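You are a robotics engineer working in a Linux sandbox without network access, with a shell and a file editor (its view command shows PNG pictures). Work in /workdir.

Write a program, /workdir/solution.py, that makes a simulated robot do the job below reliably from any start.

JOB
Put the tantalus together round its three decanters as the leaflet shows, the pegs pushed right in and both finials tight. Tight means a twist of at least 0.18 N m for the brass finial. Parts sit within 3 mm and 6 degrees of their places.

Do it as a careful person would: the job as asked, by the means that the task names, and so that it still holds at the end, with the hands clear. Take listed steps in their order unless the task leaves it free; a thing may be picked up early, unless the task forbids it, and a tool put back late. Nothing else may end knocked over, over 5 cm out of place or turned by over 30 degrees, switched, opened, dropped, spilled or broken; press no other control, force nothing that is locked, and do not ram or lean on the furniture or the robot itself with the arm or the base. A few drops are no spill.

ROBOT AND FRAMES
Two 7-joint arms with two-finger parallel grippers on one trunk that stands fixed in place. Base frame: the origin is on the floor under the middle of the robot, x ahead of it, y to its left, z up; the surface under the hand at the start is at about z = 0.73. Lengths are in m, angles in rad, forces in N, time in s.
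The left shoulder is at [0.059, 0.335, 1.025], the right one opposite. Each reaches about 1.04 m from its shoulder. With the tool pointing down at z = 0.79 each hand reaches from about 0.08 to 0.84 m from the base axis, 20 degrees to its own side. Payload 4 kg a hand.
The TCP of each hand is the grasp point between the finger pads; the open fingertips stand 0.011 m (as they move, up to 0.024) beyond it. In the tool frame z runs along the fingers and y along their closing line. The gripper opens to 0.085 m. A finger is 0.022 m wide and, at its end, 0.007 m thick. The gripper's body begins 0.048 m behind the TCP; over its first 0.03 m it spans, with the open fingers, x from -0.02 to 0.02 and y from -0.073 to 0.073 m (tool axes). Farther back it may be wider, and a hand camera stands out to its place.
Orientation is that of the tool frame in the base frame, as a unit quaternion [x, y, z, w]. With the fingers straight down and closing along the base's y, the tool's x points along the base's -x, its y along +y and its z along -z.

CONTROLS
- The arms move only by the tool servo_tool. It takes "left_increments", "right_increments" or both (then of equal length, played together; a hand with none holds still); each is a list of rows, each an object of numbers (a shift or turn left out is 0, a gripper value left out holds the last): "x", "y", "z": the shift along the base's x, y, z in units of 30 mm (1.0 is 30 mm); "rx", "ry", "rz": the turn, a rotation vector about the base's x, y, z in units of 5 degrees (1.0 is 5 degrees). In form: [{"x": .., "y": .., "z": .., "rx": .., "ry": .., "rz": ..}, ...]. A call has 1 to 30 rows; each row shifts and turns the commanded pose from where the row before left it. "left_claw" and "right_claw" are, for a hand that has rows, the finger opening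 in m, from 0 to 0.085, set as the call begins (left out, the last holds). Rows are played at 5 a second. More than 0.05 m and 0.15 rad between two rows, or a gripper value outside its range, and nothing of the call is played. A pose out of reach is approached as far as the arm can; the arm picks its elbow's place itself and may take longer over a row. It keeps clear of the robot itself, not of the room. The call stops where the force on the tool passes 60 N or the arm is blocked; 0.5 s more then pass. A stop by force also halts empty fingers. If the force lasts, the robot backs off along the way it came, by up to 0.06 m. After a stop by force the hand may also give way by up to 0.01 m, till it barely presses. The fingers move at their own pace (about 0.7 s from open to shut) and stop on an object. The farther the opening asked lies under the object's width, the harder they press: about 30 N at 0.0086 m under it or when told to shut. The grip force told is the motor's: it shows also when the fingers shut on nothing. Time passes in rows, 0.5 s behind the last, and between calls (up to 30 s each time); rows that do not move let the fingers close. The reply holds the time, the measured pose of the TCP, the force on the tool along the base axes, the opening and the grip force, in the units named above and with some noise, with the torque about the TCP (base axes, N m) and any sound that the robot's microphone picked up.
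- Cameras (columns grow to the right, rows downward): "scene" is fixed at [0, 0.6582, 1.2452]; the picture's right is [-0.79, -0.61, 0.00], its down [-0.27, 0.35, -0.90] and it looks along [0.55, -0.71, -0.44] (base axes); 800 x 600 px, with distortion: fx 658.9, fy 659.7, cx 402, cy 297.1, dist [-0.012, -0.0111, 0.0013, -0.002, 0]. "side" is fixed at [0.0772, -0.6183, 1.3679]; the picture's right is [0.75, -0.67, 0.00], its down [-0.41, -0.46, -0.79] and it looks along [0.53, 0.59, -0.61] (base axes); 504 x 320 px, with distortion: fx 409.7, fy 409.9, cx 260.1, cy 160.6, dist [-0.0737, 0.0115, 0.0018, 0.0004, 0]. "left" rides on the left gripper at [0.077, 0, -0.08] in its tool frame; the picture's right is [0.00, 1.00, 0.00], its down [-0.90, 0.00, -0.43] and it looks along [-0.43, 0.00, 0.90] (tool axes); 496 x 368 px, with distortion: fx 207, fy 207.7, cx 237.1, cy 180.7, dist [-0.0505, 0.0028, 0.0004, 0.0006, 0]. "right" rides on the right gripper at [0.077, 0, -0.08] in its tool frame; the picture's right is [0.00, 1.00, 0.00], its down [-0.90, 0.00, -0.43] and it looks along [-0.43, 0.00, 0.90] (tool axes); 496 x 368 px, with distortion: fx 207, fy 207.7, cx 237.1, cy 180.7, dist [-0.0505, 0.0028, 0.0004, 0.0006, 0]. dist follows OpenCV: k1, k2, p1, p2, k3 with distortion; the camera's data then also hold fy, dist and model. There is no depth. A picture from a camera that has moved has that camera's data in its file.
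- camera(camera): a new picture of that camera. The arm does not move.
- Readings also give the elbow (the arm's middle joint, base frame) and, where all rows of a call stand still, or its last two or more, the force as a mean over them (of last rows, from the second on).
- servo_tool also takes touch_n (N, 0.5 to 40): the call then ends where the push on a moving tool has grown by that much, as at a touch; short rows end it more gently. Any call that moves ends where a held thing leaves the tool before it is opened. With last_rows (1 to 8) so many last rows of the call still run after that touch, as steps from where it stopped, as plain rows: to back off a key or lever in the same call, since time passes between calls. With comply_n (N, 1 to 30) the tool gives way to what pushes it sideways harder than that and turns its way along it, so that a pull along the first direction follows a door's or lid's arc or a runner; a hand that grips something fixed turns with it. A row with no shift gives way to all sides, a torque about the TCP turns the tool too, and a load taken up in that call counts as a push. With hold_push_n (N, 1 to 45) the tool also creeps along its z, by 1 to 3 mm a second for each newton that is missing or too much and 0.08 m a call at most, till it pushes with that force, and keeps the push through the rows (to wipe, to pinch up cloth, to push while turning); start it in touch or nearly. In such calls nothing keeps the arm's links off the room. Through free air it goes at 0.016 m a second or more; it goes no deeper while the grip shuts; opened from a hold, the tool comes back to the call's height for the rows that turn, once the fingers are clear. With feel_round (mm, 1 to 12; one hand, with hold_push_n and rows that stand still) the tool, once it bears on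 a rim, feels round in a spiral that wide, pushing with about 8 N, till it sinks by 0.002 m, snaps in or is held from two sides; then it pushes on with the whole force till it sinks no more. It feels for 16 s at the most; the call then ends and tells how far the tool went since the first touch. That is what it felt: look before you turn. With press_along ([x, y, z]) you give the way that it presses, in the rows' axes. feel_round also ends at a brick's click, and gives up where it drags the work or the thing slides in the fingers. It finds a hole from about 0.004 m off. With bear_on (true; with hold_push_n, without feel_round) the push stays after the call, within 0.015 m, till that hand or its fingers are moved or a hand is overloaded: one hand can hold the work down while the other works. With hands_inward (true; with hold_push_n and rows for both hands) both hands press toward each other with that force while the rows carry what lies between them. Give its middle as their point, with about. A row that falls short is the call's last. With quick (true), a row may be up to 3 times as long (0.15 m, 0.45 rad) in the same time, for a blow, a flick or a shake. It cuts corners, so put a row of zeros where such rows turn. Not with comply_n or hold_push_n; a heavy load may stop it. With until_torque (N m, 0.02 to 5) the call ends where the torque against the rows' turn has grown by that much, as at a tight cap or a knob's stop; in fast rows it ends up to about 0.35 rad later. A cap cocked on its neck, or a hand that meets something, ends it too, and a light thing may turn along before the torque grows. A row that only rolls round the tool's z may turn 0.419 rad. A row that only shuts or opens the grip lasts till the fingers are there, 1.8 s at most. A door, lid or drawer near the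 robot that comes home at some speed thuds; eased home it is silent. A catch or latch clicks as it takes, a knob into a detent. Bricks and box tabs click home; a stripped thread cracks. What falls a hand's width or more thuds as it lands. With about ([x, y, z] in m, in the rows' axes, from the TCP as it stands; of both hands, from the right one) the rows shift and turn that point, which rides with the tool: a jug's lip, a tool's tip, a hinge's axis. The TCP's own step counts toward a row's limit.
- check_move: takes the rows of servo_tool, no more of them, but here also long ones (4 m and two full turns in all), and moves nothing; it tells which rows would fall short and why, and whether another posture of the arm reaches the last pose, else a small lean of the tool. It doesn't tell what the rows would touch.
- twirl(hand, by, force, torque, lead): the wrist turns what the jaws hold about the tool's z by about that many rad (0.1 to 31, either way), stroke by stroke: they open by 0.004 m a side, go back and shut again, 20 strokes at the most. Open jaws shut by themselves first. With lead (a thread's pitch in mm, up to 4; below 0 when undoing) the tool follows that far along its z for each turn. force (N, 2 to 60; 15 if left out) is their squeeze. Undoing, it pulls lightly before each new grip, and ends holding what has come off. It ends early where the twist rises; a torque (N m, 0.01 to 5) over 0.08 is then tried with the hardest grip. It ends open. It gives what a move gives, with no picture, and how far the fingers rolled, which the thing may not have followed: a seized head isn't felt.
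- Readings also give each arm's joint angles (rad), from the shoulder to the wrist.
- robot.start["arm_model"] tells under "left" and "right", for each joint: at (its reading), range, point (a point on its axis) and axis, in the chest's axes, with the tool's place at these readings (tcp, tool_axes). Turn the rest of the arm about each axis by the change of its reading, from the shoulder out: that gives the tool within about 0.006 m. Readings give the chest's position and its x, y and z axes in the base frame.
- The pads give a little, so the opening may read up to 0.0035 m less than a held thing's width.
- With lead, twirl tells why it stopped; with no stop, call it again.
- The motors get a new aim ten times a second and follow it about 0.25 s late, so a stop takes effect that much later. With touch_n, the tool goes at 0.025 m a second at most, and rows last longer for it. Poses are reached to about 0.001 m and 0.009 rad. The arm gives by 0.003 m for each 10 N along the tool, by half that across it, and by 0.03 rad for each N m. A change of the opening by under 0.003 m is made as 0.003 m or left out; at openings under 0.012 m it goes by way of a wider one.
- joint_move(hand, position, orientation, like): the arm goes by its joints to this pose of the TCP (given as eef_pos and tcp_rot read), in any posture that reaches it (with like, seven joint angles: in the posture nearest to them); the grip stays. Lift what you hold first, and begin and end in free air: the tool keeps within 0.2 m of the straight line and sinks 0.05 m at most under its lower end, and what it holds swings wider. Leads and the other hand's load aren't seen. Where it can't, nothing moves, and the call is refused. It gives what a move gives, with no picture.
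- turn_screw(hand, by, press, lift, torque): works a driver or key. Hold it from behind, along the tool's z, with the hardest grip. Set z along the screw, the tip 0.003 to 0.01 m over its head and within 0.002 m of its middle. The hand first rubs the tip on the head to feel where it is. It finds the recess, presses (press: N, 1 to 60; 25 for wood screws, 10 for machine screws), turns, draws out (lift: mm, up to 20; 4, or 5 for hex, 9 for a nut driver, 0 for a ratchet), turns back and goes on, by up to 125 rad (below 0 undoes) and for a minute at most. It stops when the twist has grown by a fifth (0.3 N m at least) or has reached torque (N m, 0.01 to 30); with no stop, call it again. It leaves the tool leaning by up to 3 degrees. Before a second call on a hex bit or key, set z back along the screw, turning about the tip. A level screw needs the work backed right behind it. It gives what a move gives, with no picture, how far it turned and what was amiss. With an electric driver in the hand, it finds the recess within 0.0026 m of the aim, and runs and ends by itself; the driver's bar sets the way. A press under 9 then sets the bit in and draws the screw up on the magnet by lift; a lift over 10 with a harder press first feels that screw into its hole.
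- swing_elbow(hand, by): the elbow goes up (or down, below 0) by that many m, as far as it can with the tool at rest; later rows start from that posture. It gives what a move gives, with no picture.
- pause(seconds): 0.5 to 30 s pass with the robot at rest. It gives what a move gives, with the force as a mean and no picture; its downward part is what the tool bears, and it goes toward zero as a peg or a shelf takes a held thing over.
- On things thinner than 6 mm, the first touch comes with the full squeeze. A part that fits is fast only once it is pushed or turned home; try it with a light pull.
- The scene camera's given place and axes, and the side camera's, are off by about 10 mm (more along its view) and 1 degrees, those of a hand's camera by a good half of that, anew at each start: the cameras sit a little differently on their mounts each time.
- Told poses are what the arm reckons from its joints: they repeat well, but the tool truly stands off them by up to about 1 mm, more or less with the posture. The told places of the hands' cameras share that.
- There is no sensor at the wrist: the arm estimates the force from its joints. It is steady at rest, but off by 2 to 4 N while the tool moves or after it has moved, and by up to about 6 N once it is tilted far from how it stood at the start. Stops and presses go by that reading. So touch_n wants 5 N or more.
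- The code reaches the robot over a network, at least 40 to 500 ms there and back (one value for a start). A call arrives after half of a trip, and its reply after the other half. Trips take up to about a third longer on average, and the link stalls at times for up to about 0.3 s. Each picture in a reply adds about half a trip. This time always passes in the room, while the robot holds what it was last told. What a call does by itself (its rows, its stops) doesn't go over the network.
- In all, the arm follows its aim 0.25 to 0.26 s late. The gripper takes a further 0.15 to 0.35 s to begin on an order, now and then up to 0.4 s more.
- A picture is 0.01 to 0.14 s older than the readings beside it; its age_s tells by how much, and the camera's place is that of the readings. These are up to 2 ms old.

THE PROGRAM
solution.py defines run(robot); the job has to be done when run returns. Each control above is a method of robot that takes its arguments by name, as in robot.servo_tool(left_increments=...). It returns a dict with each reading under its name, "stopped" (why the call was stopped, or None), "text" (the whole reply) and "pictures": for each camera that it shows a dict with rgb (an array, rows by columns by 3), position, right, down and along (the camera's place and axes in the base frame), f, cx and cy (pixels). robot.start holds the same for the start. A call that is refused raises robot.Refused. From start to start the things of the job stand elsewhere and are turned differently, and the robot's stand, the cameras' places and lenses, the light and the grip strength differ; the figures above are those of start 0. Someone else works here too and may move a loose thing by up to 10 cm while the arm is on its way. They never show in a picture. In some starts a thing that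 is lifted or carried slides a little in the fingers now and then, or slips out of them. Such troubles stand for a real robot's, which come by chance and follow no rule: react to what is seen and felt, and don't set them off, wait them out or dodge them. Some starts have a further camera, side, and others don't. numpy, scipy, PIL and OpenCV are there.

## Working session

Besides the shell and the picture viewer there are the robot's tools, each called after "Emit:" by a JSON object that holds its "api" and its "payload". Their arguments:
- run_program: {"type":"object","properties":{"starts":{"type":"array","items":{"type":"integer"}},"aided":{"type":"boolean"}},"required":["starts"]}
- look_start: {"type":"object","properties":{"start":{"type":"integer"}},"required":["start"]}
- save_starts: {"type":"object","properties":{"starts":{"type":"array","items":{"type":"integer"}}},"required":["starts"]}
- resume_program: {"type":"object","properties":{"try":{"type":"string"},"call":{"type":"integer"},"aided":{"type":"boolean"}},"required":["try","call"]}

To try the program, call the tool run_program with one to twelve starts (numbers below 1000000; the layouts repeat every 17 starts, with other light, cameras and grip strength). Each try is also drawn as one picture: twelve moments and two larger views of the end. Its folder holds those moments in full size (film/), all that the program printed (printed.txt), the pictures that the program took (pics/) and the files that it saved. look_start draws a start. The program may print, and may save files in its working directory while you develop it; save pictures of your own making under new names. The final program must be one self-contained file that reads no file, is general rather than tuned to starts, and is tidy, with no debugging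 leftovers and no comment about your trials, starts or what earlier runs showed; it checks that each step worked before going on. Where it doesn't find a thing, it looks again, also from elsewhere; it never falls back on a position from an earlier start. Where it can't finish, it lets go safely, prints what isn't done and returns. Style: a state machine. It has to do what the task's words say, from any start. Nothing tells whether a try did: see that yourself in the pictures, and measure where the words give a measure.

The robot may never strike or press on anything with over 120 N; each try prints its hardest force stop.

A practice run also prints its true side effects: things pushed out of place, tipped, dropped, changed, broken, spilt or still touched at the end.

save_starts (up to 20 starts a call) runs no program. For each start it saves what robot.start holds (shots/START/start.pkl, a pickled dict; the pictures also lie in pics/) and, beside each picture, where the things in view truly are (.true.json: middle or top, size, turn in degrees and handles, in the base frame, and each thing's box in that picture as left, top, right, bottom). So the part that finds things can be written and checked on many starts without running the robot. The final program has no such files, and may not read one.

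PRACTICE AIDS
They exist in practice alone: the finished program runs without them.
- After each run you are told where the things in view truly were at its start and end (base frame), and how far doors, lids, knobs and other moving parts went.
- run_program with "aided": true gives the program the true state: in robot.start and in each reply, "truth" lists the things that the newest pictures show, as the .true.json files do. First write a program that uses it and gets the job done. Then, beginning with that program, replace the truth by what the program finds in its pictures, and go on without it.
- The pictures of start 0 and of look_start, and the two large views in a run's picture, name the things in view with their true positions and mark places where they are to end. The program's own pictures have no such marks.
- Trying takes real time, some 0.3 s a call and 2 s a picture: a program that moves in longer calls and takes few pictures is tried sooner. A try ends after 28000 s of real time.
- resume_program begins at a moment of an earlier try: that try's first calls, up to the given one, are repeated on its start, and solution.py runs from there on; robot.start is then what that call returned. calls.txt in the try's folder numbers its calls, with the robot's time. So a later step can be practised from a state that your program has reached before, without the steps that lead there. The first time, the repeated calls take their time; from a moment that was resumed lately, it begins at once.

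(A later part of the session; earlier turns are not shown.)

```bash
cd /workdir && cat src/c_search.py src/d_paths.py
```

```text
# ---------------------------------------------------------------- finding the parts

CORNER, CELL, CELLS = np.array([0.1, -0.9, TABLE]), np.array([5, 5, 8]) * MM, (220, 300, 19)
FLOOR = (CORNER + CELL * grid(*map(np.arange, CELLS[:2]), [0])).reshape(*CELLS[:2], 3)


def to_cells(points):
    """The indices of the floor cells under points."""
    cells = np.round((points[..., :2] - CORNER[:2]) / CELL[:2]).astype(int)
    return tuple(np.moveaxis(cells.clip(0, np.array(CELLS[:2]) - 1), -1, 0))


def footprints(parts):
    """The mask of the floor cells that lie under parts."""
    mask = np.zeros(CELLS[:2], np.uint8)
    for part in parts:
        rows, columns = to_cells(apply(part.pose, part.shape.skin))
        cv2.fillConvexPoly(mask, cv2.convexHull(np.c_[columns, rows].astype(np.int32)), 1)
    return mask


def table_light(views):
    """The colour of the lit table top, which fills most of the space ahead of the robot."""
    points = grid(np.arange(0.5, 0.7, 0.01), np.arange(-0.5, 0.2, 0.01), [TABLE])
    found = []
    for view in views:
        pixels = view.project(points)
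        found.append(view.sample(view.light, pixels[None])[0][view.shows(points, pixels)])
    found = np.vstack(found)
    return np.median(found[found[:, 1] >= np.median(found[:, 1])], axis=0)


class Volume:
    """Cells over the table, each with how far the views agree that it shows each colour."""

    def __init__(self, views):
        self.cells = np.zeros((len(COLOURS), *CELLS), np.float16)
        for k in range(CELLS[2]):
            layer = FLOOR + Z * k * CELL[2]
            total = sum(view.sample(view.colours, view.project(layer), cv2.INTER_NEAREST)
                        / np.float32(255) for view in views)
            self.cells[..., k] = np.moveaxis(total[..., :-1] / (total[..., -1:] + 0.3), -1, 0)

    def bare_table(self):
        """The mask of the floor cells in which the table top itself was seen."""
        bare = (self.cells[COLOURS.index("table"), :, :, 0] > 0.6).astype(np.uint8)
        bare = cv2.morphologyEx(bare, cv2.MORPH_OPEN, np.ones((5, 5)))
        _, labels, stats, _ = cv2.connectedComponentsWithStats(cv2.dilate(bare, np.ones((9, 9))))
        if len(stats) < 2:
            raise Setback("the table is not in view")
        return bare * (labels == 1 + stats[1:, 4].argmax())

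    def take_out(self, part):
        """Empty the cells that a known part accounts for."""
        near = norm(FLOOR[..., :2] - part.centre[:2], axis=-1) < norm(part.shape.half) + 0.01
        points = FLOOR[near][:, None] + np.outer(np.arange(CELLS[2]) * CELL[2], Z)
        free = part.shape.distance(apply(inv(part.pose), points)) > 4 * MM
        self.cells[COLOURS.index(part.colour)][near] *= free

    def candidates(self, part, rest, places, count):
        """Poses, at some of the places, in which the part fills cells of its colour and no others."""
        cells = self.cells[COLOURS.index(part.colour)].astype(np.float32)
        strides = np.array(cells.strides) // cells.itemsize
        reach = np.ones([2 * int(part.shape.half.min() / CELL[0] + 1) + 1] * 2)
        low = cv2.dilate(cells[..., :7].max(-1), reach) > 0.2
        places = places[(cells[..., 12] > 0.15 if part.shape is LEAFLET else low)[to_cells(places)]]
        starts = np.round((places - CORNER) / CELL).astype(int) @ strides

        def scores(which, probes):
            filled, spilt = (cells.take(starts[which, None] + p, mode="clip") for p in probes)
            return filled.mean(1) - spilt.mean(1)

        points = [apply(rest, p) for p in part.shape.probes(part.colour)]
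        points = [p[(p[:, 2] > -3 * MM) & (p[:, 2] < 0.14)] for p in points]
        ways = int(np.clip(norm(points[0][:, :2], axis=1).max() / (2 * MM), 16, 90))
        found, chosen = [], []
        for heading in headings(part.shape, rest, ways):
            probes = [np.round(apply(heading, p) / CELL).astype(int) @ strides for p in points]
            best = np.argsort(-scores(slice(None), [p[::7] for p in probes]))[:150]
            found += [(score, places[k], heading @ rest) for score, k in zip(scores(best, probes), best)]
        for score, place, way in sorted(found, key=lambda entry: -entry[0])[:1500]:
            if score > 0.08 and len(chosen) < count and not any(
                    norm(p - place) < 0.02 and w[:, 2] @ way[:, 2] > 0 for p, w in chosen):
                chosen.append((place, way))
        return [shift(place) @ way for place, way in chosen]


def headings(shape, rest, count):
    """Turns about the vertical; a round part that stands on end needs but one."""
    count = 1 if shape.round and abs(rest[2, 2]) > 0.99 else count
    return turn(np.outer(np.arange(count) * 2 * np.pi / count, Z))


def agreement(part, pose, views, others):
    """How much of what the views show of a part, taken to be at a pose, has its colour."""
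    points = apply(pose, part.shape.probes(part.colour)[0])
    total = np.zeros(len(COLOURS) + 1)
    for view in views:
        pixels = view.project(points)
        seen = view.shows(points, pixels, others)
        total += view.sample(view.colours, pixels[None], cv2.INTER_NEAREST)[0][seen].sum(0) / 255
    return total[COLOURS.index(part.colour)] / (total[-1] + 2)


def lying(shape, pose):
    """A pose turned about the part's axis so that its y is level, where that changes nothing."""
    if not shape.round:
        return pose
    level = np.cross(Z, pose[:3, 2]) if abs(pose[2, 2]) < 0.99 else Y - pose[:3, 2] * pose[1, 2]
    result = pose.copy()
    result[:3, :2] = np.c_[np.cross(unit(level), pose[:3, 2]), unit(level)]
    return result


def at_rest(shape, pose):
    """The nearest pose in which the shape rests on the table."""
    pose = lying(shape, pose)
    rests = [rest @ spin for rest in shape.rests for spin in (UPRIGHT, turn(Z * np.pi))]
    rest = max(rests, key=lambda T: T[2, :3] @ pose[2, :3])
    level = pose[:3, :3] @ rest[:3, :3].T
    heading = np.arctan2(level[1, 0] - level[0, 1], level[0, 0] + level[1, 1])
    return shift([*apply(pose, shape.middle)[0, :2], TABLE]) @ turn(Z * heading) @ rest


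def resting(shape, pose):
    """Whether a pose is one in which the shape rests on the table."""
    return stride(between(shape.like(at_rest(shape, pose), pose), pose)) < MM


def stride(steps):
    """How far any point of a hand or a part moves, roughly, for shifts and turns."""
    return norm(steps[..., :3], axis=-1) + 0.15 * norm(steps[..., 3:], axis=-1)


ORDER = ("green", "red", "blue")
FLAT_TOPPED = (PLINTH, RACK, PEG_REST)
GROOVES = [turn(Z * way) @ shift(np.array([-47, y, 16.3]) * MM) @ turn(Y * np.pi / 2)
           for way in (0, np.pi) for y in (-28, 28)]
FOUND = 0.35


class World:
    """What is known of the table and of the things on it."""

    def __init__(self):
        self.plinth, self.bar = Part("plinth", PLINTH, "wood"), Part("bar", BAR, "wood")
        self.posts = [Part("post", POST, "wood") for _ in range(2)]
        self.pegs = [Part("peg", PEG, "brass") for _ in range(2)]
        self.finials = [Part("finial", FINIAL, "brass") for _ in range(2)]
        self.decanters = [Part(f"{colour} decanter", DECANTER, colour) for colour in ORDER]
        self.stoppers = [Part(f"{colour} stopper", STOPPER, colour) for colour in ORDER]
        self.peg_rest = Part("peg rest", PEG_REST, "seam")
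        self.fixtures = [Part("leaflet", LEAFLET, "paper"), Part("rack", RACK, "seam"), self.peg_rest]
        self.pieces = [self.bar, *self.posts, *self.decanters, *self.stoppers,
                       *self.pegs, *self.finials]
        self.parts = [self.plinth, *self.fixtures, *self.pieces]
        self.table = np.zeros(CELLS[:2], np.uint8)

    def around(self, *left_out):
        """The things whose place is known, but for some."""
        return [part for part in self.parts if part.sure and part not in left_out]

    def loose(self):
        return [part for part in self.pieces if part.sure and not part.slot]

    def clearance(self, parts):
        """For each floor cell, the distance to parts, to unknown things and to the table's rim."""
        free = np.pad(self.table & (1 - footprints(parts)), 1)
        return cv2.distanceTransform(free, cv2.DIST_L2, 5)[1:-1, 1:-1] * CELL[0]

    def ground(self):
        """The places where a thing could lie: those on the table, and those on other things."""
        column, row, columns, rows = cv2.boundingRect(cv2.dilate(self.table, np.ones((9, 9))))
        heights = np.full(CELLS[:2], -1.0)
        heights[row:row + rows, column:column + columns] = 0
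        for part in self.around():
            near = footprints([part]) > 0
            local = apply(inv(part.pose), FLOOR[near] + 5 * MM * Z)
            top = np.full(len(local), part.shape.high[2] if part.shape in FLAT_TOPPED else -1)
            for x, y, radius, floor in part.shape.holes if part is self.plinth else ():
                top[norm(local[:, :2] - (x, y), axis=1) < radius] = floor
            heights[near] = np.where(part.shape.distance(local) < 0, top, heights[near])
        places = FLOOR + heights[..., None] * Z
        return places[heights == 0], places[heights > 0]

    def put(self, part, pose):
        """Note a part's pose; what is fitted to the plinth goes with it."""
        for rider in self.pieces if part is self.plinth else ():
            if rider.slot:
                rider.pose = pose @ inv(part.pose) @ rider.pose
        part.pose, part.sure = pose, True

    def best_views(self, part, pose, views):
        """The five views that show a part at a pose best, of those that show a good deal of it."""
        points, others = apply(pose, part.shape.probes(part.colour)[0][::4]), self.around(part)
        shown = {view: view.shows(points, view.project(points), others).mean() for view in views}
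        return sorted((view for view in views if shown[view] > 0.15),
                      key=lambda view: -shown[view] / norm(view.pose[:3, 3] - points.mean(0)))[:5]

    def refit(self, part, pose, views, reach=8, firmness=LEVEL, mounts=()):
        """Fit a part from a pose on; gives the new pose and how well it matches, up to 1."""
        others = self.around(part)
        flat = firmness is LEVEL and resting(part.shape, pose)
        pose, share = fit_edges(views, part.shape, pose, firmness, others, reach, mounts)
        pose = at_rest(part.shape, pose) if flat else lying(part.shape, pose)
        return pose, share * np.sqrt(min(1, 1.5 * agreement(part, pose, views, others)))

    def follow_up(self, part, views, near=LEVEL, far=LEVEL):
        """Fit a part where it is thought to be or, if that matches clearly better, farther off."""
        close = self.refit(part, part.pose, views, 3, near)
        wide = self.refit(part, self.refit(part, part.pose, views, 16, far)[0], views, 3, far)
        pose, quality = wide if wide[1] > close[1] + 0.08 else close
        return part.shape.like(pose, part.pose), quality

    def reorient(self, part, views):
        """Try every way in which a part can lie where it was found, and keep the best match."""
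        height = max(0, apply(part.pose, part.shape.skin)[:, 2].min() - TABLE)
        place = shift([*part.centre[:2], TABLE + height * (height > 4 * MM)])
        fits = [self.refit(part, part.pose, views)]
        for rest in part.shape.rests if part.shape in (STOPPER, FINIAL) else ():
            fits += [self.refit(part, place @ heading @ rest, views) for heading in headings(part.shape, rest, 8)]
        pose = max(fits, key=lambda fit: fit[1])[0]
        level = self.refit(part, pose, views, 4)
        propped = self.refit(part, self.refit(part, pose, views, 6, PROPPED)[0], views, 4, PROPPED)
        part.pose, quality = propped if propped[1] > level[1] + 0.1 else level
        part.sure = quality > FOUND

    def guesses(self, part, volume):
        """Poses that a part may be in, with their odds, the likeliest kinds first."""
        if part.shape is PEG and self.peg_rest.sure:
            yield from ((1.2, self.peg_rest.pose @ groove) for groove in GROOVES)
        on_table, raised = self.ground()
        usual, *unusual = part.shape.rests
        kinds = [(1, usual, on_table, 5), *((0.75, rest, on_table, 3) for rest in unusual)]
        if part in self.pieces:
            kinds += [(0.65, rest, raised, 2) for rest in part.shape.rests]
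        for odds, rest, places, count in kinds:
            yield from ((odds, pose) for pose in volume.candidates(part, rest, places, count))

    def search(self, wanted, views, volume):
        """Look for parts all over the table; those that are found become sure."""
        for part in self.around():
            volume.take_out(part)
        for part in wanted:
            best_merit = 0
            for odds, pose in self.guesses(part, volume):
                if best_merit > 0.8 * odds and odds < 1:
                    break
                near = self.best_views(part, pose, views)
                pose, quality = self.refit(part, self.refit(part, pose, near)[0], near, 4)
                if quality > FOUND and odds * quality > best_merit and self.has_room(part, pose):
                    best_merit, best = odds * quality, pose
            if best_merit:
                self.put(part, part.shape.like(best, turn(Z * -np.pi / 2)) if part is self.plinth else best)
                volume.take_out(part)

    def has_room(self, part, pose):
        """Whether a part could be at a pose without lying within another."""
        points = apply(pose, part.shape.probes(part.colour)[0])
        return all((other.shape.distance(apply(inv(other.pose), points)) < -MM).mean() < 0.15
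                   for other in self.around(part, self.peg_rest))


# ---------------------------------------------------------------- reach and paths

SHOULDER, UPPER_ARM, FOREARM, WRIST = np.array([0.06, 0.335, 1.025]), 0.4208, 0.3143, 0.3095
BERTH = 20 * MM


def posture(hand, tools):
    """For tool poses: the wrist's distance and bearing from the shoulder, its bend and twist."""
    span = tools[..., :3, 3] - WRIST * tools[..., :3, 2] - SHOULDER * (1, OUTWARD[hand], 1)
    length, along = norm(span, axis=-1, keepdims=True), unit(span)
    up = Z + 0.2 * OUTWARD[hand] * Y
    up = unit(up - along * (along @ up)[..., None])
    cos = np.clip((FOREARM ** 2 + length ** 2 - UPPER_ARM ** 2) / (2 * FOREARM * length), -1, 1)
    forearm = along * cos - up * np.sqrt(1 - cos ** 2)
    x, y, z = np.einsum("...ij,...i->j...", tools[..., :3, :3], forearm)
    return (length[..., 0], np.arctan2(span[..., 1], span[..., 0]),
            np.arccos(z.clip(-1, 1)), np.arctan2(-y, -x) % (2 * np.pi))


def to_poses(states):
    """Tool poses for states: a place, a lean about two axes and a heading."""
    lean = states[..., 3:] * (1, 1, 0)
    return shift(states[..., :3]) @ turn(states[..., 5:] * Z) @ turn(lean) @ DOWN


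def wound(angle, near):
    """An angle with the whole turns added that bring it nearest to another."""
    return angle + 2 * np.pi * np.round((near - angle) / (2 * np.pi))


def to_states(hand, tools, twist=None):
    """The states of tool poses, with the heading wound as the wrist is, or would be."""
    up = -tools[..., :3, 2]
    lean = unit(np.cross(Z, up)) * np.arccos(up[..., 2:].clip(-1, 1))
    level = turn(-lean) @ tools @ DOWN
    _, bearing, _, likely = posture(hand, tools)
    heading = wound(np.arctan2(level[..., 1, 0], level[..., 0, 0]),
                    bearing + (likely if twist is None else twist))
    lean = np.einsum("...ij,...i->...j", level[..., :3, :3], lean)
    return np.concatenate([tools[..., :3, 3], lean[..., :2], heading[..., None]], -1)


def leeway(hand, states):
    """How well the arm reaches states: 1 is with ease, below 0 not at all."""
    length, bearing, bend, twist = posture(hand, to_poses(states))
    twist = wound(twist, states[..., 5] - bearing)
    return np.minimum(1, np.min([(0.728 - length) / 0.06, (length - 0.29) / 0.06,
                                 (1.98 - bend) / 0.2, (bend - 0.4) / 0.3,
                                 (168 * DEG - abs(twist - np.pi)) / (20 * DEG)], axis=0))


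def headroom(spheres, tools):
    """For each tool pose, how far the spheres that it carries stay over the table."""
    return (tools[..., 2, :3] @ spheres[:, :3].T - spheres[:, 3]).min(-1) + tools[..., 2, 3] - TABLE


def gaps(spheres, tools, obstacles):
    """For each tool pose the least gap, up to BERTH, between its spheres and the obstacles."""
    centres = apply(tools, spheres[:, :3]).reshape(-1, 3)
    radii = np.tile(spheres[:, 3], len(centres) // len(spheres))
    least = np.full(len(centres), BERTH)
    lows, highs = centres.T - radii - BERTH, centres.T + radii + BERTH
    for part in obstacles:
        skin = apply(part.pose, part.shape.skin)
        near = np.flatnonzero((lows[1] < skin[:, 1].max()) & (highs[1] > skin[:, 1].min())
                              & (lows[0] < skin[:, 0].max()) & (highs[0] > skin[:, 0].min())
                              & (lows[2] < skin[:, 2].max()))
        if len(near):
            gap = part.shape.distance(apply(inv(part.pose), centres[near])) - radii[near]
            least[near] = np.minimum(least[near], gap)
    return least.reshape(*tools.shape[:-2], len(spheres)).min(-1)


def effort(hand, tools, ways, spheres, obstacles, least_gap=2.5 * MM):
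    """The cost of tool poses from which the tool is also to go by each of some shifts.

    It grows where the arm is stretched or the room is tight, and is endless where it can't be done.
    """
    ways = [np.broadcast_to(way, tools.shape[:-2] + (3,)) for way in ways]
    states = to_states(hand, tools)
    ease = np.min([leeway(hand, states + np.concatenate([way, 0 * way], -1))
                   for way in (0 * ways[0], *ways)], axis=0)
    gap = np.where((ease > 0) & (headroom(spheres, tools) > 1.5 * MM), BERTH, -1)
    for way in (0 * ways[0], *ways, *(way / 2 for way in ways)):
        fine = gap > least_gap
        if fine.any():
            gap[fine] = np.minimum(gap[fine], gaps(spheres, shift(way[fine]) @ tools[fine], obstacles))
    return np.where(gap > least_gap, 1.5 * (1 - ease) ** 2 + 2 * (1 - gap / BERTH) ** 4, np.inf)


def waypoints(hand, start, goal):
    """States that a path between two states may go by."""
    places = [grid((0.3, 0.42, 0.54), np.arange(-0.45, 0.46, 0.15), (0.9, 1.0, 1.1))]
    for end in (start, goal, (start + goal) / 2):
        inward = unit((SHOULDER * (1, OUTWARD[hand], 1) - end[:3]) * (1, 1, 0))
        offsets = grid((0, 0.08, 0.18), (0, 0.03, 0.07, 0.12, 0.18, 0.25))
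        places.append(end[:3] + offsets @ [inward, Z])
        places.append(end[:3] - np.outer((0.04, 0.1), to_poses(end)[:3, 2]))
    turns = [start[3:], goal[3:], start[3:] * Z, goal[3:] * Z, (start[3:] + goal[3:]) / 2]
    turns = np.array(turns)[np.unique(np.round(np.array(turns) * 8), axis=0, return_index=True)[1]]
    return np.array([np.r_[place, way] for place in np.vstack(places) for way in turns])


def find_path(hand, start, goal, spheres, obstacles):
    """The states at the corners of a quick, clear path between two states, or None."""
    ends = np.array([start, goal])
    least_leeway = min(leeway(hand, start) - 0.02, 0)

    def room(states):
        tools = to_poses(states)
        return np.minimum(gaps(spheres, tools, obstacles), headroom(spheres, tools))

    end_gaps = room(ends)

    def allowed(states):
        wanted = (end_gaps - 1.5 * MM + 0.2 * stride(states[:, None] - ends)).min(1).clip(max=BERTH)
        fine = leeway(hand, states) >= least_leeway
        if fine.any():
            fine[fine] = room(states[fine]) >= wanted[fine]
        return fine

    def joined(a, b):
        states = np.linspace(a, b, int(stride(b - a) / (12 * MM)) + 3)
        return allowed(states[2::5]).all() and allowed(states).all()

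    if joined(*ends):
        return ends
    if not allowed(ends[1:]).all():
        return None
    nodes = waypoints(hand, *ends)
    nodes = np.vstack([ends, nodes[allowed(nodes)]])
    steps = nodes[:, None] - nodes
    costs = np.hypot(norm(steps[..., :3], axis=-1), 0.25 * norm(steps[..., 3:], axis=-1)) + 0.1
    np.fill_diagonal(costs, 0)
    spent, came_from = {0: 0.0}, {}
    offers = np.full(costs.shape, np.inf)
    offers[0, 2:] = costs[0, 2:] + 1.3 * costs[2:, 1]
    for _ in range(1500):
        i, j = np.unravel_index(offers.argmin(), offers.shape)
        if np.isinf(offers[i, j]):
            break
        offers[i, j] = np.inf
        if joined(nodes[i], nodes[j]):
            spent[j], came_from[j] = spent[i] + costs[i, j], i
            offers[j] = spent[j] + costs[j] + 1.3 * costs[:, 1]
            offers[:, list(spent)] = np.inf
            if j == 1:
                path = [1]
                while path[0]:
                    path.insert(0, came_from[path[0]])
                return nodes[path]
    return None
```

```bash
cd /workdir && cat src/e_plans.py src/f_robot.py
```

```text
# ---------------------------------------------------------------- grips and plans

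HOVER, LIFT, SLACK = 55 * MM, 30 * MM * Z, 18 * MM

Hold = namedtuple("Hold", "pose width cost")
Goal = namedtuple("Goal", "pose way hands")
Leg = namedtuple("Leg", "hand width take leave stop")


def holds(shape, height, width, tilts, backs, rolls=(0,), spin=0, cost=0):
    """Tool poses in a part's frame for gripping it at a height on its axis (mm, degrees).

    The tool is tilted about the closing line, rolled across it, and kept back from the axis.
    The first of each list is the best.
    """
    found = []
    for tilt, back, roll in itertools.product({*tilts, *np.negative(tilts)}, backs,
                                              {*rolls, *np.negative(rolls)}):
        pose = (turn(Z * spin * DEG) @ shift(Z * height * MM) @ turn(X * roll * DEG)
                @ turn(Y * tilt * DEG) @ DOWN @ shift(-Z * back * MM))
        if gaps(hand_spheres(width * MM + SLACK), pose, [Part("held", shape, pose=UPRIGHT)]) > 2 * MM:
            awkward = abs(abs(tilt) - tilts[0]) / 70 + abs(back - backs[0]) / 10 + abs(roll) / 60
            found.append(Hold(pose, width * MM, cost + awkward))
    return found


HOLDS = {
    POST: (holds(POST, 106, 26, (65, 57, 75, 90, 105), (10,), spin=90)
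           + holds(POST, 106, 46, (65, 57, 75, 90), (10, 18), cost=0.5)),
    PEG: (holds(PEG, 0, 15, (110,), (15,))
          + holds(PEG, 4, 15, (90, 100), (18, 19.5), cost=0.6)),
    DECANTER: (holds(DECANTER, 123, 29, range(0, 76, 15), (14,))
               + holds(DECANTER, 55, 58, (60, 75, 90), (5,), cost=1.5)),
    STOPPER: holds(STOPPER, 38, 29, range(0, 91, 15), (10, 14, 17)),
    BAR: holds(BAR, 49.7, 12, (0, 20), (10, 19), (0, 15, 28, 40, 55, 75, 95)),
    FINIAL: holds(FINIAL, 11.3, 26, range(0, 76, 15), (15.7, 18, 20)),
}


def rate(shape, options, pose, way, obstacles):
    """The cost, by hand, hold and spin, of taking or leaving a part that comes or goes by a way."""
    costs = np.empty((len(HANDS), len(options), len(shape.spins)))
    tools = pose @ shape.spins @ np.array([hold.pose for hold in options])[:, None]
    widths = np.array([hold.width for hold in options])
    for (k, hand), width in itertools.product(enumerate(HANDS), set(widths)):
        alike = tools[widths == width]
        costs[k, widths == width] = effort(hand, alike, (way, -HOVER * alike[..., :3, 2]),
                                           hand_spheres(width + SLACK), obstacles)
    return costs


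def stops(world, part, keep_free):
    """Free places to put a part down at: for each its pose, its cost and the number of its rest."""
    clearance = world.clearance(world.around() + keep_free)
    spots = FLOOR[::3, ::3][clearance[::3, ::3] > 25 * MM]
    found = []
    for number, rest in enumerate(part.shape.rests[:3] if len(spots) else ()):
        for heading in headings(part.shape, rest, 8 if number else 12):
            skin = apply(heading @ rest, part.shape.skin[::2])
            room = clearance[to_cells(spots[:, None] + skin)].min(1)
            for handy in grid((0.4, 0.55)[:1 + (part.shape.round and not number)], (0.3, 0, -0.3), [TABLE]):
                costs = norm(spots - handy, axis=1) + 3 * (1 - room.clip(max=0.06) / 0.06) ** 2
                k = costs.argmin()
                if room[k] > 15 * MM:
                    found.append((shift(spots[k]) @ heading @ rest, costs[k] + 0.5 * number, number))
    return found


def plan(world, part, goal, obstacles, keep_free, tool_states):
    """Yield first legs, the best first, of ways to bring a part to a goal.

    Without a goal any free place will do. The way may lead by stops on the table, where the
    part is turned over, gripped anew or left for the other hand.
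    """
    shape, options = part.shape, HOLDS[part.shape]
    own = np.array([hold.cost for hold in options])
    first = rate(shape, options, part.pose, LIFT, obstacles) + own[:, None]
    poses, rates, to_go = [], [], []
    if goal:
        poses, rates, to_go = [goal.pose], [rate(shape, options, goal.pose, goal.way, obstacles)], [0]
        rates[0][[hand not in goal.hands for hand in HANDS]] = np.inf
        if shape is FINIAL:
            rates[0][:, [hold.pose[2, 2] > -0.999 for hold in options]] = np.inf
    if np.isinf(first).all() or (goal and np.isinf(rates[0]).all()):
        return
    for by_stops in (False, True) if goal else (True,):
        if by_stops:
            for pose, cost, number in stops(world, part, keep_free):
                poses.append(pose)
                rates.append(rate(shape, options, shift(2 * MM * Z) @ pose, LIFT, obstacles) + cost / 2)
                to_go.append(np.inf if goal or number else cost / 2)
        if not poses:
            return
        best = np.array(rates).min(-1)
        links = 1 + (best[:, None] + best + own).min((-1, -2))
        for _ in range(3):
            to_go = list(np.minimum(to_go, (links + to_go).min(1)))
        totals = first.min(-1) + best + np.reshape(to_go, (-1, 1, 1))
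        legs = []
        for stop, k, h in zip(*np.unravel_index(np.argsort(totals, None)[:12], totals.shape)):
            takes, leaves = (pose @ shape.spins @ options[h].pose for pose in (part.pose, poses[stop]))
            a, b = to_states(HANDS[k], takes), to_states(HANDS[k], leaves)
            costs = (to_go[stop] + first[k, h][:, None] + rates[stop][k, h]
                     + 0.3 * stride(a - tool_states[k])[:, None] + 0.6 * stride(a[:, None] - b))
            for _ in range(3):
                i, j = np.unravel_index(costs.argmin(), costs.shape)
                if costs[i, j] < (20 if by_stops else 3):
                    legs.append((costs[i, j], Leg(HANDS[k], options[h].width, takes[i], leaves[j],
                                                  None if goal and not stop else poses[stop])))
                near = 2 if shape.round else 0
                costs[max(i - near, 0):i + near + 1] = costs[:, max(j - near, 0):j + near + 1] = np.inf
        yield from (leg for _, leg in sorted(legs, key=lambda entry: entry[0]))


# ---------------------------------------------------------------- the leaflet

class Slot:
    """A place on the plinth for one of some parts, and the slots of what bears it.

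    The part goes in along its axis by depth, and waits before that by lead farther out. A light
    touch leaves it short of home by short. All three count along the part's z.
    """

    def __init__(self, parts, pose, depth, lead, short=0.0, hosts=()):
        self.parts, self.pose, self.hosts = parts, pose, hosts
        self.depth, self.lead, self.short = depth, lead, short
        self.done = False

    @property
    def part(self):
        return next((part for part in self.parts if part.slot is self), None)

    def place(self, plinth_pose):
        """The pose of a part that is home, given where the parts that bear it stand."""
        pose = plinth_pose @ self.pose
        if self.hosts:
            spots = np.array([apply(host.part.pose, Z * (self.pose[2, 3] + self.depth - host.pose[2, 3]))[0]
                              for host in self.hosts])
            pose[:2, 3] = spots.mean(0)[:2]
            if len(spots) == 2:
                across = spots[1] - spots[0]
                pose[:3, :3] = turn(Z * np.arctan2(across[1], across[0]))[:3, :3]
        return pose

    def way_out(self, pose):
        """The shift from a part's pose at home to where it waits before going in."""
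        return pose[..., :3, 2] * (self.depth + self.lead)


def leaflet(world):
    """The steps of the leaflet, each with the slots that it fills, from left to right."""
    ends, foot = (-POST_SPAN, POST_SPAN), PLINTH_TOP - TENON
    stud = STUD_TOP - POST_TOP
    posts = [Slot(world.posts, shift((x, 0, foot)), TENON, 12 * MM) for x in ends]
    pegs = [Slot(world.pegs, shift((x, -PLINTH_FRONT - PEG_HEAD, PEG_HEIGHT)) @ turn(-X * np.pi / 2),
                 PEG_HEAD - PEG_LENGTH, -8 * MM, short=-18 * MM) for x in ends]
    decanters = [Slot([part], shift((k * POCKET_PITCH, 0, POCKET_FLOOR)), PLINTH_TOP - POCKET_FLOOR, 12 * MM)
                 for part, k in zip(world.decanters, (-1, 0, 1))]
    stoppers = [Slot([part], host.pose @ shift(Z * (NECK_TOP - PLUG)), PLUG, 18 * MM, 13 * MM, [host])
                for part, host in zip(world.stoppers, decanters)]
    bar = [Slot([world.bar], shift(Z * (foot + POST_TOP)), stud, 12 * MM, hosts=posts)]
    finials = [Slot(world.finials, host.pose @ shift(Z * (POST_TOP + BAR_THICK)), stud - BAR_THICK,
                    30 * MM, 6.5 * MM, [host]) for host in posts]
    return dict(posts=posts, pegs=pegs, decanters=decanters, stoppers=stoppers, bar=bar, finials=finials)


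SHUT, ROUND_A_PEG = hand_spheres(0), np.vstack([hand_spheres(0), hand_spheres(15 * MM + SLACK)])
PUSHER = (turn(X * np.pi / 2) @ shift((0, -18.7 * MM, 17.3 * MM))
          @ turn(Z * np.pi / 2) @ turn(Y * -20 * DEG) @ DOWN)
WEB_GRIPS = np.array([shift((x, 0, 46.5 * MM)) @ turn(Z * way) @ DOWN
                      for x in (-POCKET_PITCH / 2, POCKET_PITCH / 2) for way in (np.pi / 2, -np.pi / 2)])
WEB, WORK_ROOM = 11.5 * MM, Shape(blocks=[((0, 0, 50), (380, 420, 100))])


def backstop_poses():
    """Poses of a shut hand that touches the plinth from behind, beside a post at x = 0."""
    plinth, post = Part("plinth", PLINTH, pose=UPRIGHT), Part("post", POST, pose=shift(Z * 7 * MM))
    back, aside, heading, half = grid((0, 5), (-35, -30, -25, 25, 30, 35), (83, 90, 97), (0, 180)).T * DEG
    tools = (turn(np.outer(back, -X)) @ turn(np.outer(aside, Y))
             @ turn(np.outer(heading + half, Z)) @ DOWN)
    tools[:, :3, 3] = (0, PLINTH_FRONT + 20 * MM, 18 * MM) - 21 * MM * tools[:, :3, 2]
    tools[:, 1, 3] -= gaps(SHUT[SHUT[:, 2] > 5 * MM], tools, [plinth])
    return tools[(gaps(SHUT, tools, [plinth]) > -0.3 * MM) & (gaps(SHUT, tools, [post]) > 8 * MM)]


BACKSTOPS = backstop_poses()


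def lane_costs(slot, plinth_poses, obstacles):
    """For each hand, the cost of pushing a peg all the way into its slot."""
    poses = plinth_poses @ slot.pose
    return np.array([effort(hand, poses @ PUSHER, [slot.way_out(poses)], ROUND_A_PEG, obstacles, 4 * MM)
                     for hand in HANDS])


def teams(slot, plinth_pose, obstacles):
    """Ways to push a peg, the best first: the cost, the pushing hand and the other's pose."""
    lanes = lane_costs(slot, plinth_pose[None], obstacles)[:, 0]
    tools = plinth_pose @ shift(X * slot.pose[0, 3]) @ BACKSTOPS
    back = plinth_pose[:3, 1] * 10 * MM
    found = []
    for pusher, backer, lane in zip(HANDS, HANDS[::-1], lanes):
        costs = lane + effort(backer, tools, [back, back - HOVER * tools[:, :3, 2]], SHUT, obstacles)
        found += [(cost, pusher, tool) for cost, tool in zip(costs, tools) if np.isfinite(cost)]
    return sorted(found, key=lambda entry: entry[0])


def work_pose(world, steps):
    """A pose of the plinth, near its present one, where the hands get at peg holes and studs."""
    moves = grid(np.arange(-0.09, 0.091, 0.01), np.arange(-0.12, 0.121, 0.006), np.arange(-12, 13, 4) * DEG)
    poses = turn(np.outer(moves[:, 2], Z)) @ world.plinth.pose
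    poses[:, :3, 3] = world.plinth.pose[:3, 3] + moves * (1, 1, 0)
    far = norm(moves[:, :2], axis=1)
    costs = 10 * far + 60 * (far - 0.04).clip(0) + 2 * abs(moves[:, 2]) + 0.5 * (stride(moves) > MM)
    fixtures = [part for part in world.fixtures if part.sure]
    costs[gaps(PLINTH.spheres(), poses, fixtures) < 12 * MM] = np.inf
    costs[world.clearance([])[to_cells(apply(poses, PLINTH.skin))].min(1) == 0] += 3
    for peg, finial in zip(steps["pegs"], steps["finials"]):
        costs += lane_costs(peg, poses, fixtures).min(0) if not peg.done else 0
        tools = poses @ finial.pose @ shift(Z * 33 * MM) @ turn(np.outer((0, np.pi), Z))[:, None] @ DOWN
        costs += np.min([effort(hand, tools, [HOVER * Z], SHUT, []) for hand in HANDS], axis=(0, 1))
    best, least = None, np.inf
    for k in np.argsort(costs)[:300]:
        if costs[k] >= least:
            break
        cost = costs[k]
        for peg in steps["pegs"]:
            team = teams(peg, poses[k], fixtures)[:1]
            cost += 0 if peg.done else team[0][0] - lane_costs(peg, poses[[k]], fixtures).min() if team else np.inf
        if cost < least:
            best, least = poses[k], cost
    if best is None:
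        raise Setback("there is no place for the plinth where the hands get at it")
    return best


# ---------------------------------------------------------------- the robot

ROW_UNITS = np.repeat((30 * MM, 5 * DEG), 3)
OPEN, GIVE_ALONG = 85 * MM, 0.25 * MM


def to_rows(poses):
    steps = (between(a, b) / ROW_UNITS for a, b in zip(poses, poses[1:]))
    return [dict(zip(("x", "y", "z", "rx", "ry", "rz"), map(float, step))) for step in steps]


def straight(start, goal, count):
    """Evenly spaced poses along the straight way to a goal."""
    motion = between(start, goal)
    return [moved(start, motion * (k + 1) / count) for k in range(count)]


def backed(tool, by=HOVER):
    """A tool pose drawn back along the fingers."""
    return tool @ shift(-Z * by)


class Arm:
    """One arm: its last readings, its camera and the part that it holds.

    grip is the tool's pose in the frame of the load. While the hand is in among things,
    way_back holds the free pose that it came from.
    """

    def __init__(self, hand, start):
        self.hand = hand
        self.load = self.grip = self.way_back = None
        self.read(start)
        self.mount = np.eye(4)
        self.camera_in_tool = inv(self.pose) @ camera_pose(start["pictures"][hand])

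    def read(self, reply):
        self.pose = shift(reply[self.hand + "_eef_pos"])
        self.pose[:3, :3] = Rotation.from_quat(reply[self.hand + "_tcp_rot"]).as_matrix()
        self.twist = np.pi - OUTWARD[self.hand] * reply[self.hand + "_joint angles"][6]
        self.width = reply[self.hand + "_width"]
        self.force = np.array(reply.get(self.hand + "_mean force", reply[self.hand + "_force"]))
        if self.load:
            self.load.pose = self.pose @ inv(self.grip)

    @property
    def state(self):
        return to_states(self.hand, self.pose, self.twist)

    def spheres(self, opening=None):
        """What moves with the tool: the hand, also at a new opening, and its load."""
        spheres = [hand_spheres(width) for width in (self.width, opening) if width is not None]
        if self.load:
            spheres.append(self.load.shape.spheres(self.grip))
        return np.vstack(spheres)


class Rig:
    """Both arms, moved along lists of tool poses."""

    def __init__(self, robot):
        self.robot = robot
        self.arms = {hand: Arm(hand, robot.start) for hand in HANDS}

    def other(self, arm):
        return self.arms[HANDS[1 - HANDS.index(arm.hand)]]

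    def call(self, control, **arguments):
        """Use a control and take its readings in; gives the reply."""
        try:
            reply = getattr(self.robot, control)(**arguments)
        except self.robot.Refused as refusal:
            raise Setback(f"{control} was refused: {refusal}") from refusal
        for arm in self.arms.values():
            arm.read(reply)
        for arm in self.arms.values():
            if arm.load and ("left the tool" in (reply["stopped"] or "") or arm.width < 4 * MM):
                lost, arm.load = arm.load, None
                lost.sure = False
                raise Setback(f"the {lost.name} slipped out of the fingers")
        return reply

    def play(self, paths, claw=None, still=2, **options):
        """Move arms through equally long lists of poses; tells whether a touch ended the move."""
        rows = {arm: to_rows([arm.pose, *poses]) + [{"x": 0.0}] * still for arm, poses in paths.items()}
        for first in range(0, max(map(len, rows.values())), 30):
            for arm in rows:
                options[arm.hand + "_increments"] = rows[arm][first:first + 30]
                if claw is not None:
                    options[arm.hand + "_claw"] = float(np.clip(claw, 0, OPEN))
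            stopped = self.call("servo_tool", **options)["stopped"]
            if stopped and "as much as was asked" in stopped:
                return True
            if stopped:
                raise Setback(stopped)
        return False

    def slide(self, arm, goal, step=15 * MM, **options):
        """Go straight to a tool pose; tells whether a touch ended the move."""
        motion = between(arm.pose, goal)
        count = int(max(norm(motion[:3]) / step, norm(motion[3:]) / min(0.12, 6 * step))) + 1
        return self.play({arm: straight(arm.pose, goal, count)}, **options)

    def settle(self, arm, goal):
        """Go to a near tool pose in free air, correcting for what the joints fall short by."""
        for _ in range(4):
            if stride(between(arm.pose, goal) * (1, 1, 1, 0.4, 0.4, 0.4)) < 0.6 * MM:
                break
            self.slide(arm, goal)

    def creep(self, arm, goal, what):
        """Go straight and slowly to a tool pose where nothing should be met."""
        if self.slide(arm, goal, 5 * MM, touch_n=10):
            raise Setback(f"the {arm.hand} hand met something on its way to the {what}")

    def lower(self, arm, goal):
        """Go down toward a tool pose, and a little beyond, until the load bears; then ease off."""
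        free = arm.force[2]
        if not self.slide(arm, goal, 4 * MM, touch_n=7):
            self.slide(arm, shift(-6 * MM * Z) @ goal, 2 * MM, touch_n=7)
        self.play({arm: []}, still=3)
        if arm.force[2] - free > 5:
            self.slide(arm, shift(Z * GIVE_ALONG * (arm.force[2] - free - 3)) @ arm.pose)

    def push(self, arm, ahead, distance, limit, stay=None):
        """Push step by step, by a distance or up to a force, and ease off again.

        The hand that is to stay backs the work and keeps its place. Gives how far the push
        went, and whether the force ended it.
        """
        starts = {each: each.pose for each in (arm, stay) if each}
        free, step = arm.force, (6 if stay else 2.5) * MM

        def gone():
            moves = [between(start, each.pose)[:3] @ ahead for each, start in starts.items()]
            return moves[0] - sum(moves[1:])

        def force():
            return (free - arm.force) @ ahead

        def advance(by):
            goals = {**starts, arm: shift(ahead * (gone() + by)) @ starts[arm]}
            self.play({each: straight(each.pose, goal, 3) for each, goal in goals.items()}, still=3)

        for _ in range(45):
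            if gone() > distance - MM or force() > limit:
                break
            advance(min(step, distance - gone() + 1.5 * MM))
        result = gone(), force() > limit
        for _ in range(15):
            if force() > 4:
                advance(-step * min(1, force() / 8))
        return result

    def set_claw(self, arm, opening):
        self.play({arm: []}, claw=opening, still=5)

    def can_follow(self, arm, path):
        """Whether the robot itself finds that the arm gets along a path of states."""
        lengths = stride(np.diff(path, axis=0)) + 1e-6
        counts = 1 + ((30 - len(lengths)) * lengths / lengths.sum()).astype(int)
        states = [np.linspace(a, b, n + 1)[1:] for a, b, n in zip(path, path[1:], counts)]
        rows = to_rows([arm.pose, *to_poses(np.vstack(states))])
        try:
            reply = self.robot.check_move(**{arm.hand + "_increments": rows})
        except self.robot.Refused:
            return False
        return not any("would fall short" in key for key in reply)

    def follow(self, arm, path, claw=None):
        """Travel along a path of states, easing into each corner."""
        step = (30 if arm.load else 42) * MM
        poses = []
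        for a, b in zip(path, path[1:]):
            count = int(max(norm(b[:3] - a[:3]) / step, norm(b[3:] - a[3:]) / 0.135)) + 1
            shares = np.r_[0.5:count, count, count] / count
            poses += list(to_poses(a + np.outer(shares, b - a)))
        self.play({arm: poses}, claw=claw, still=1)
        if stride(between(arm.pose, poses[-1])) > 6 * MM:
            self.slide(arm, poses[-1])
        if stride(between(arm.pose, poses[-1])) > 6 * MM:
            raise Setback(f"the {arm.hand} arm fell short of its goal")

    def look(self, arm):
        picture = self.robot.camera(camera=arm.hand)["pictures"][arm.hand]
        arm.pose = camera_pose(picture) @ inv(arm.camera_in_tool)
        if arm.load:
            arm.load.pose = arm.pose @ inv(arm.grip)
        return View(picture, arm.mount, arm.pose, arm.width)
```

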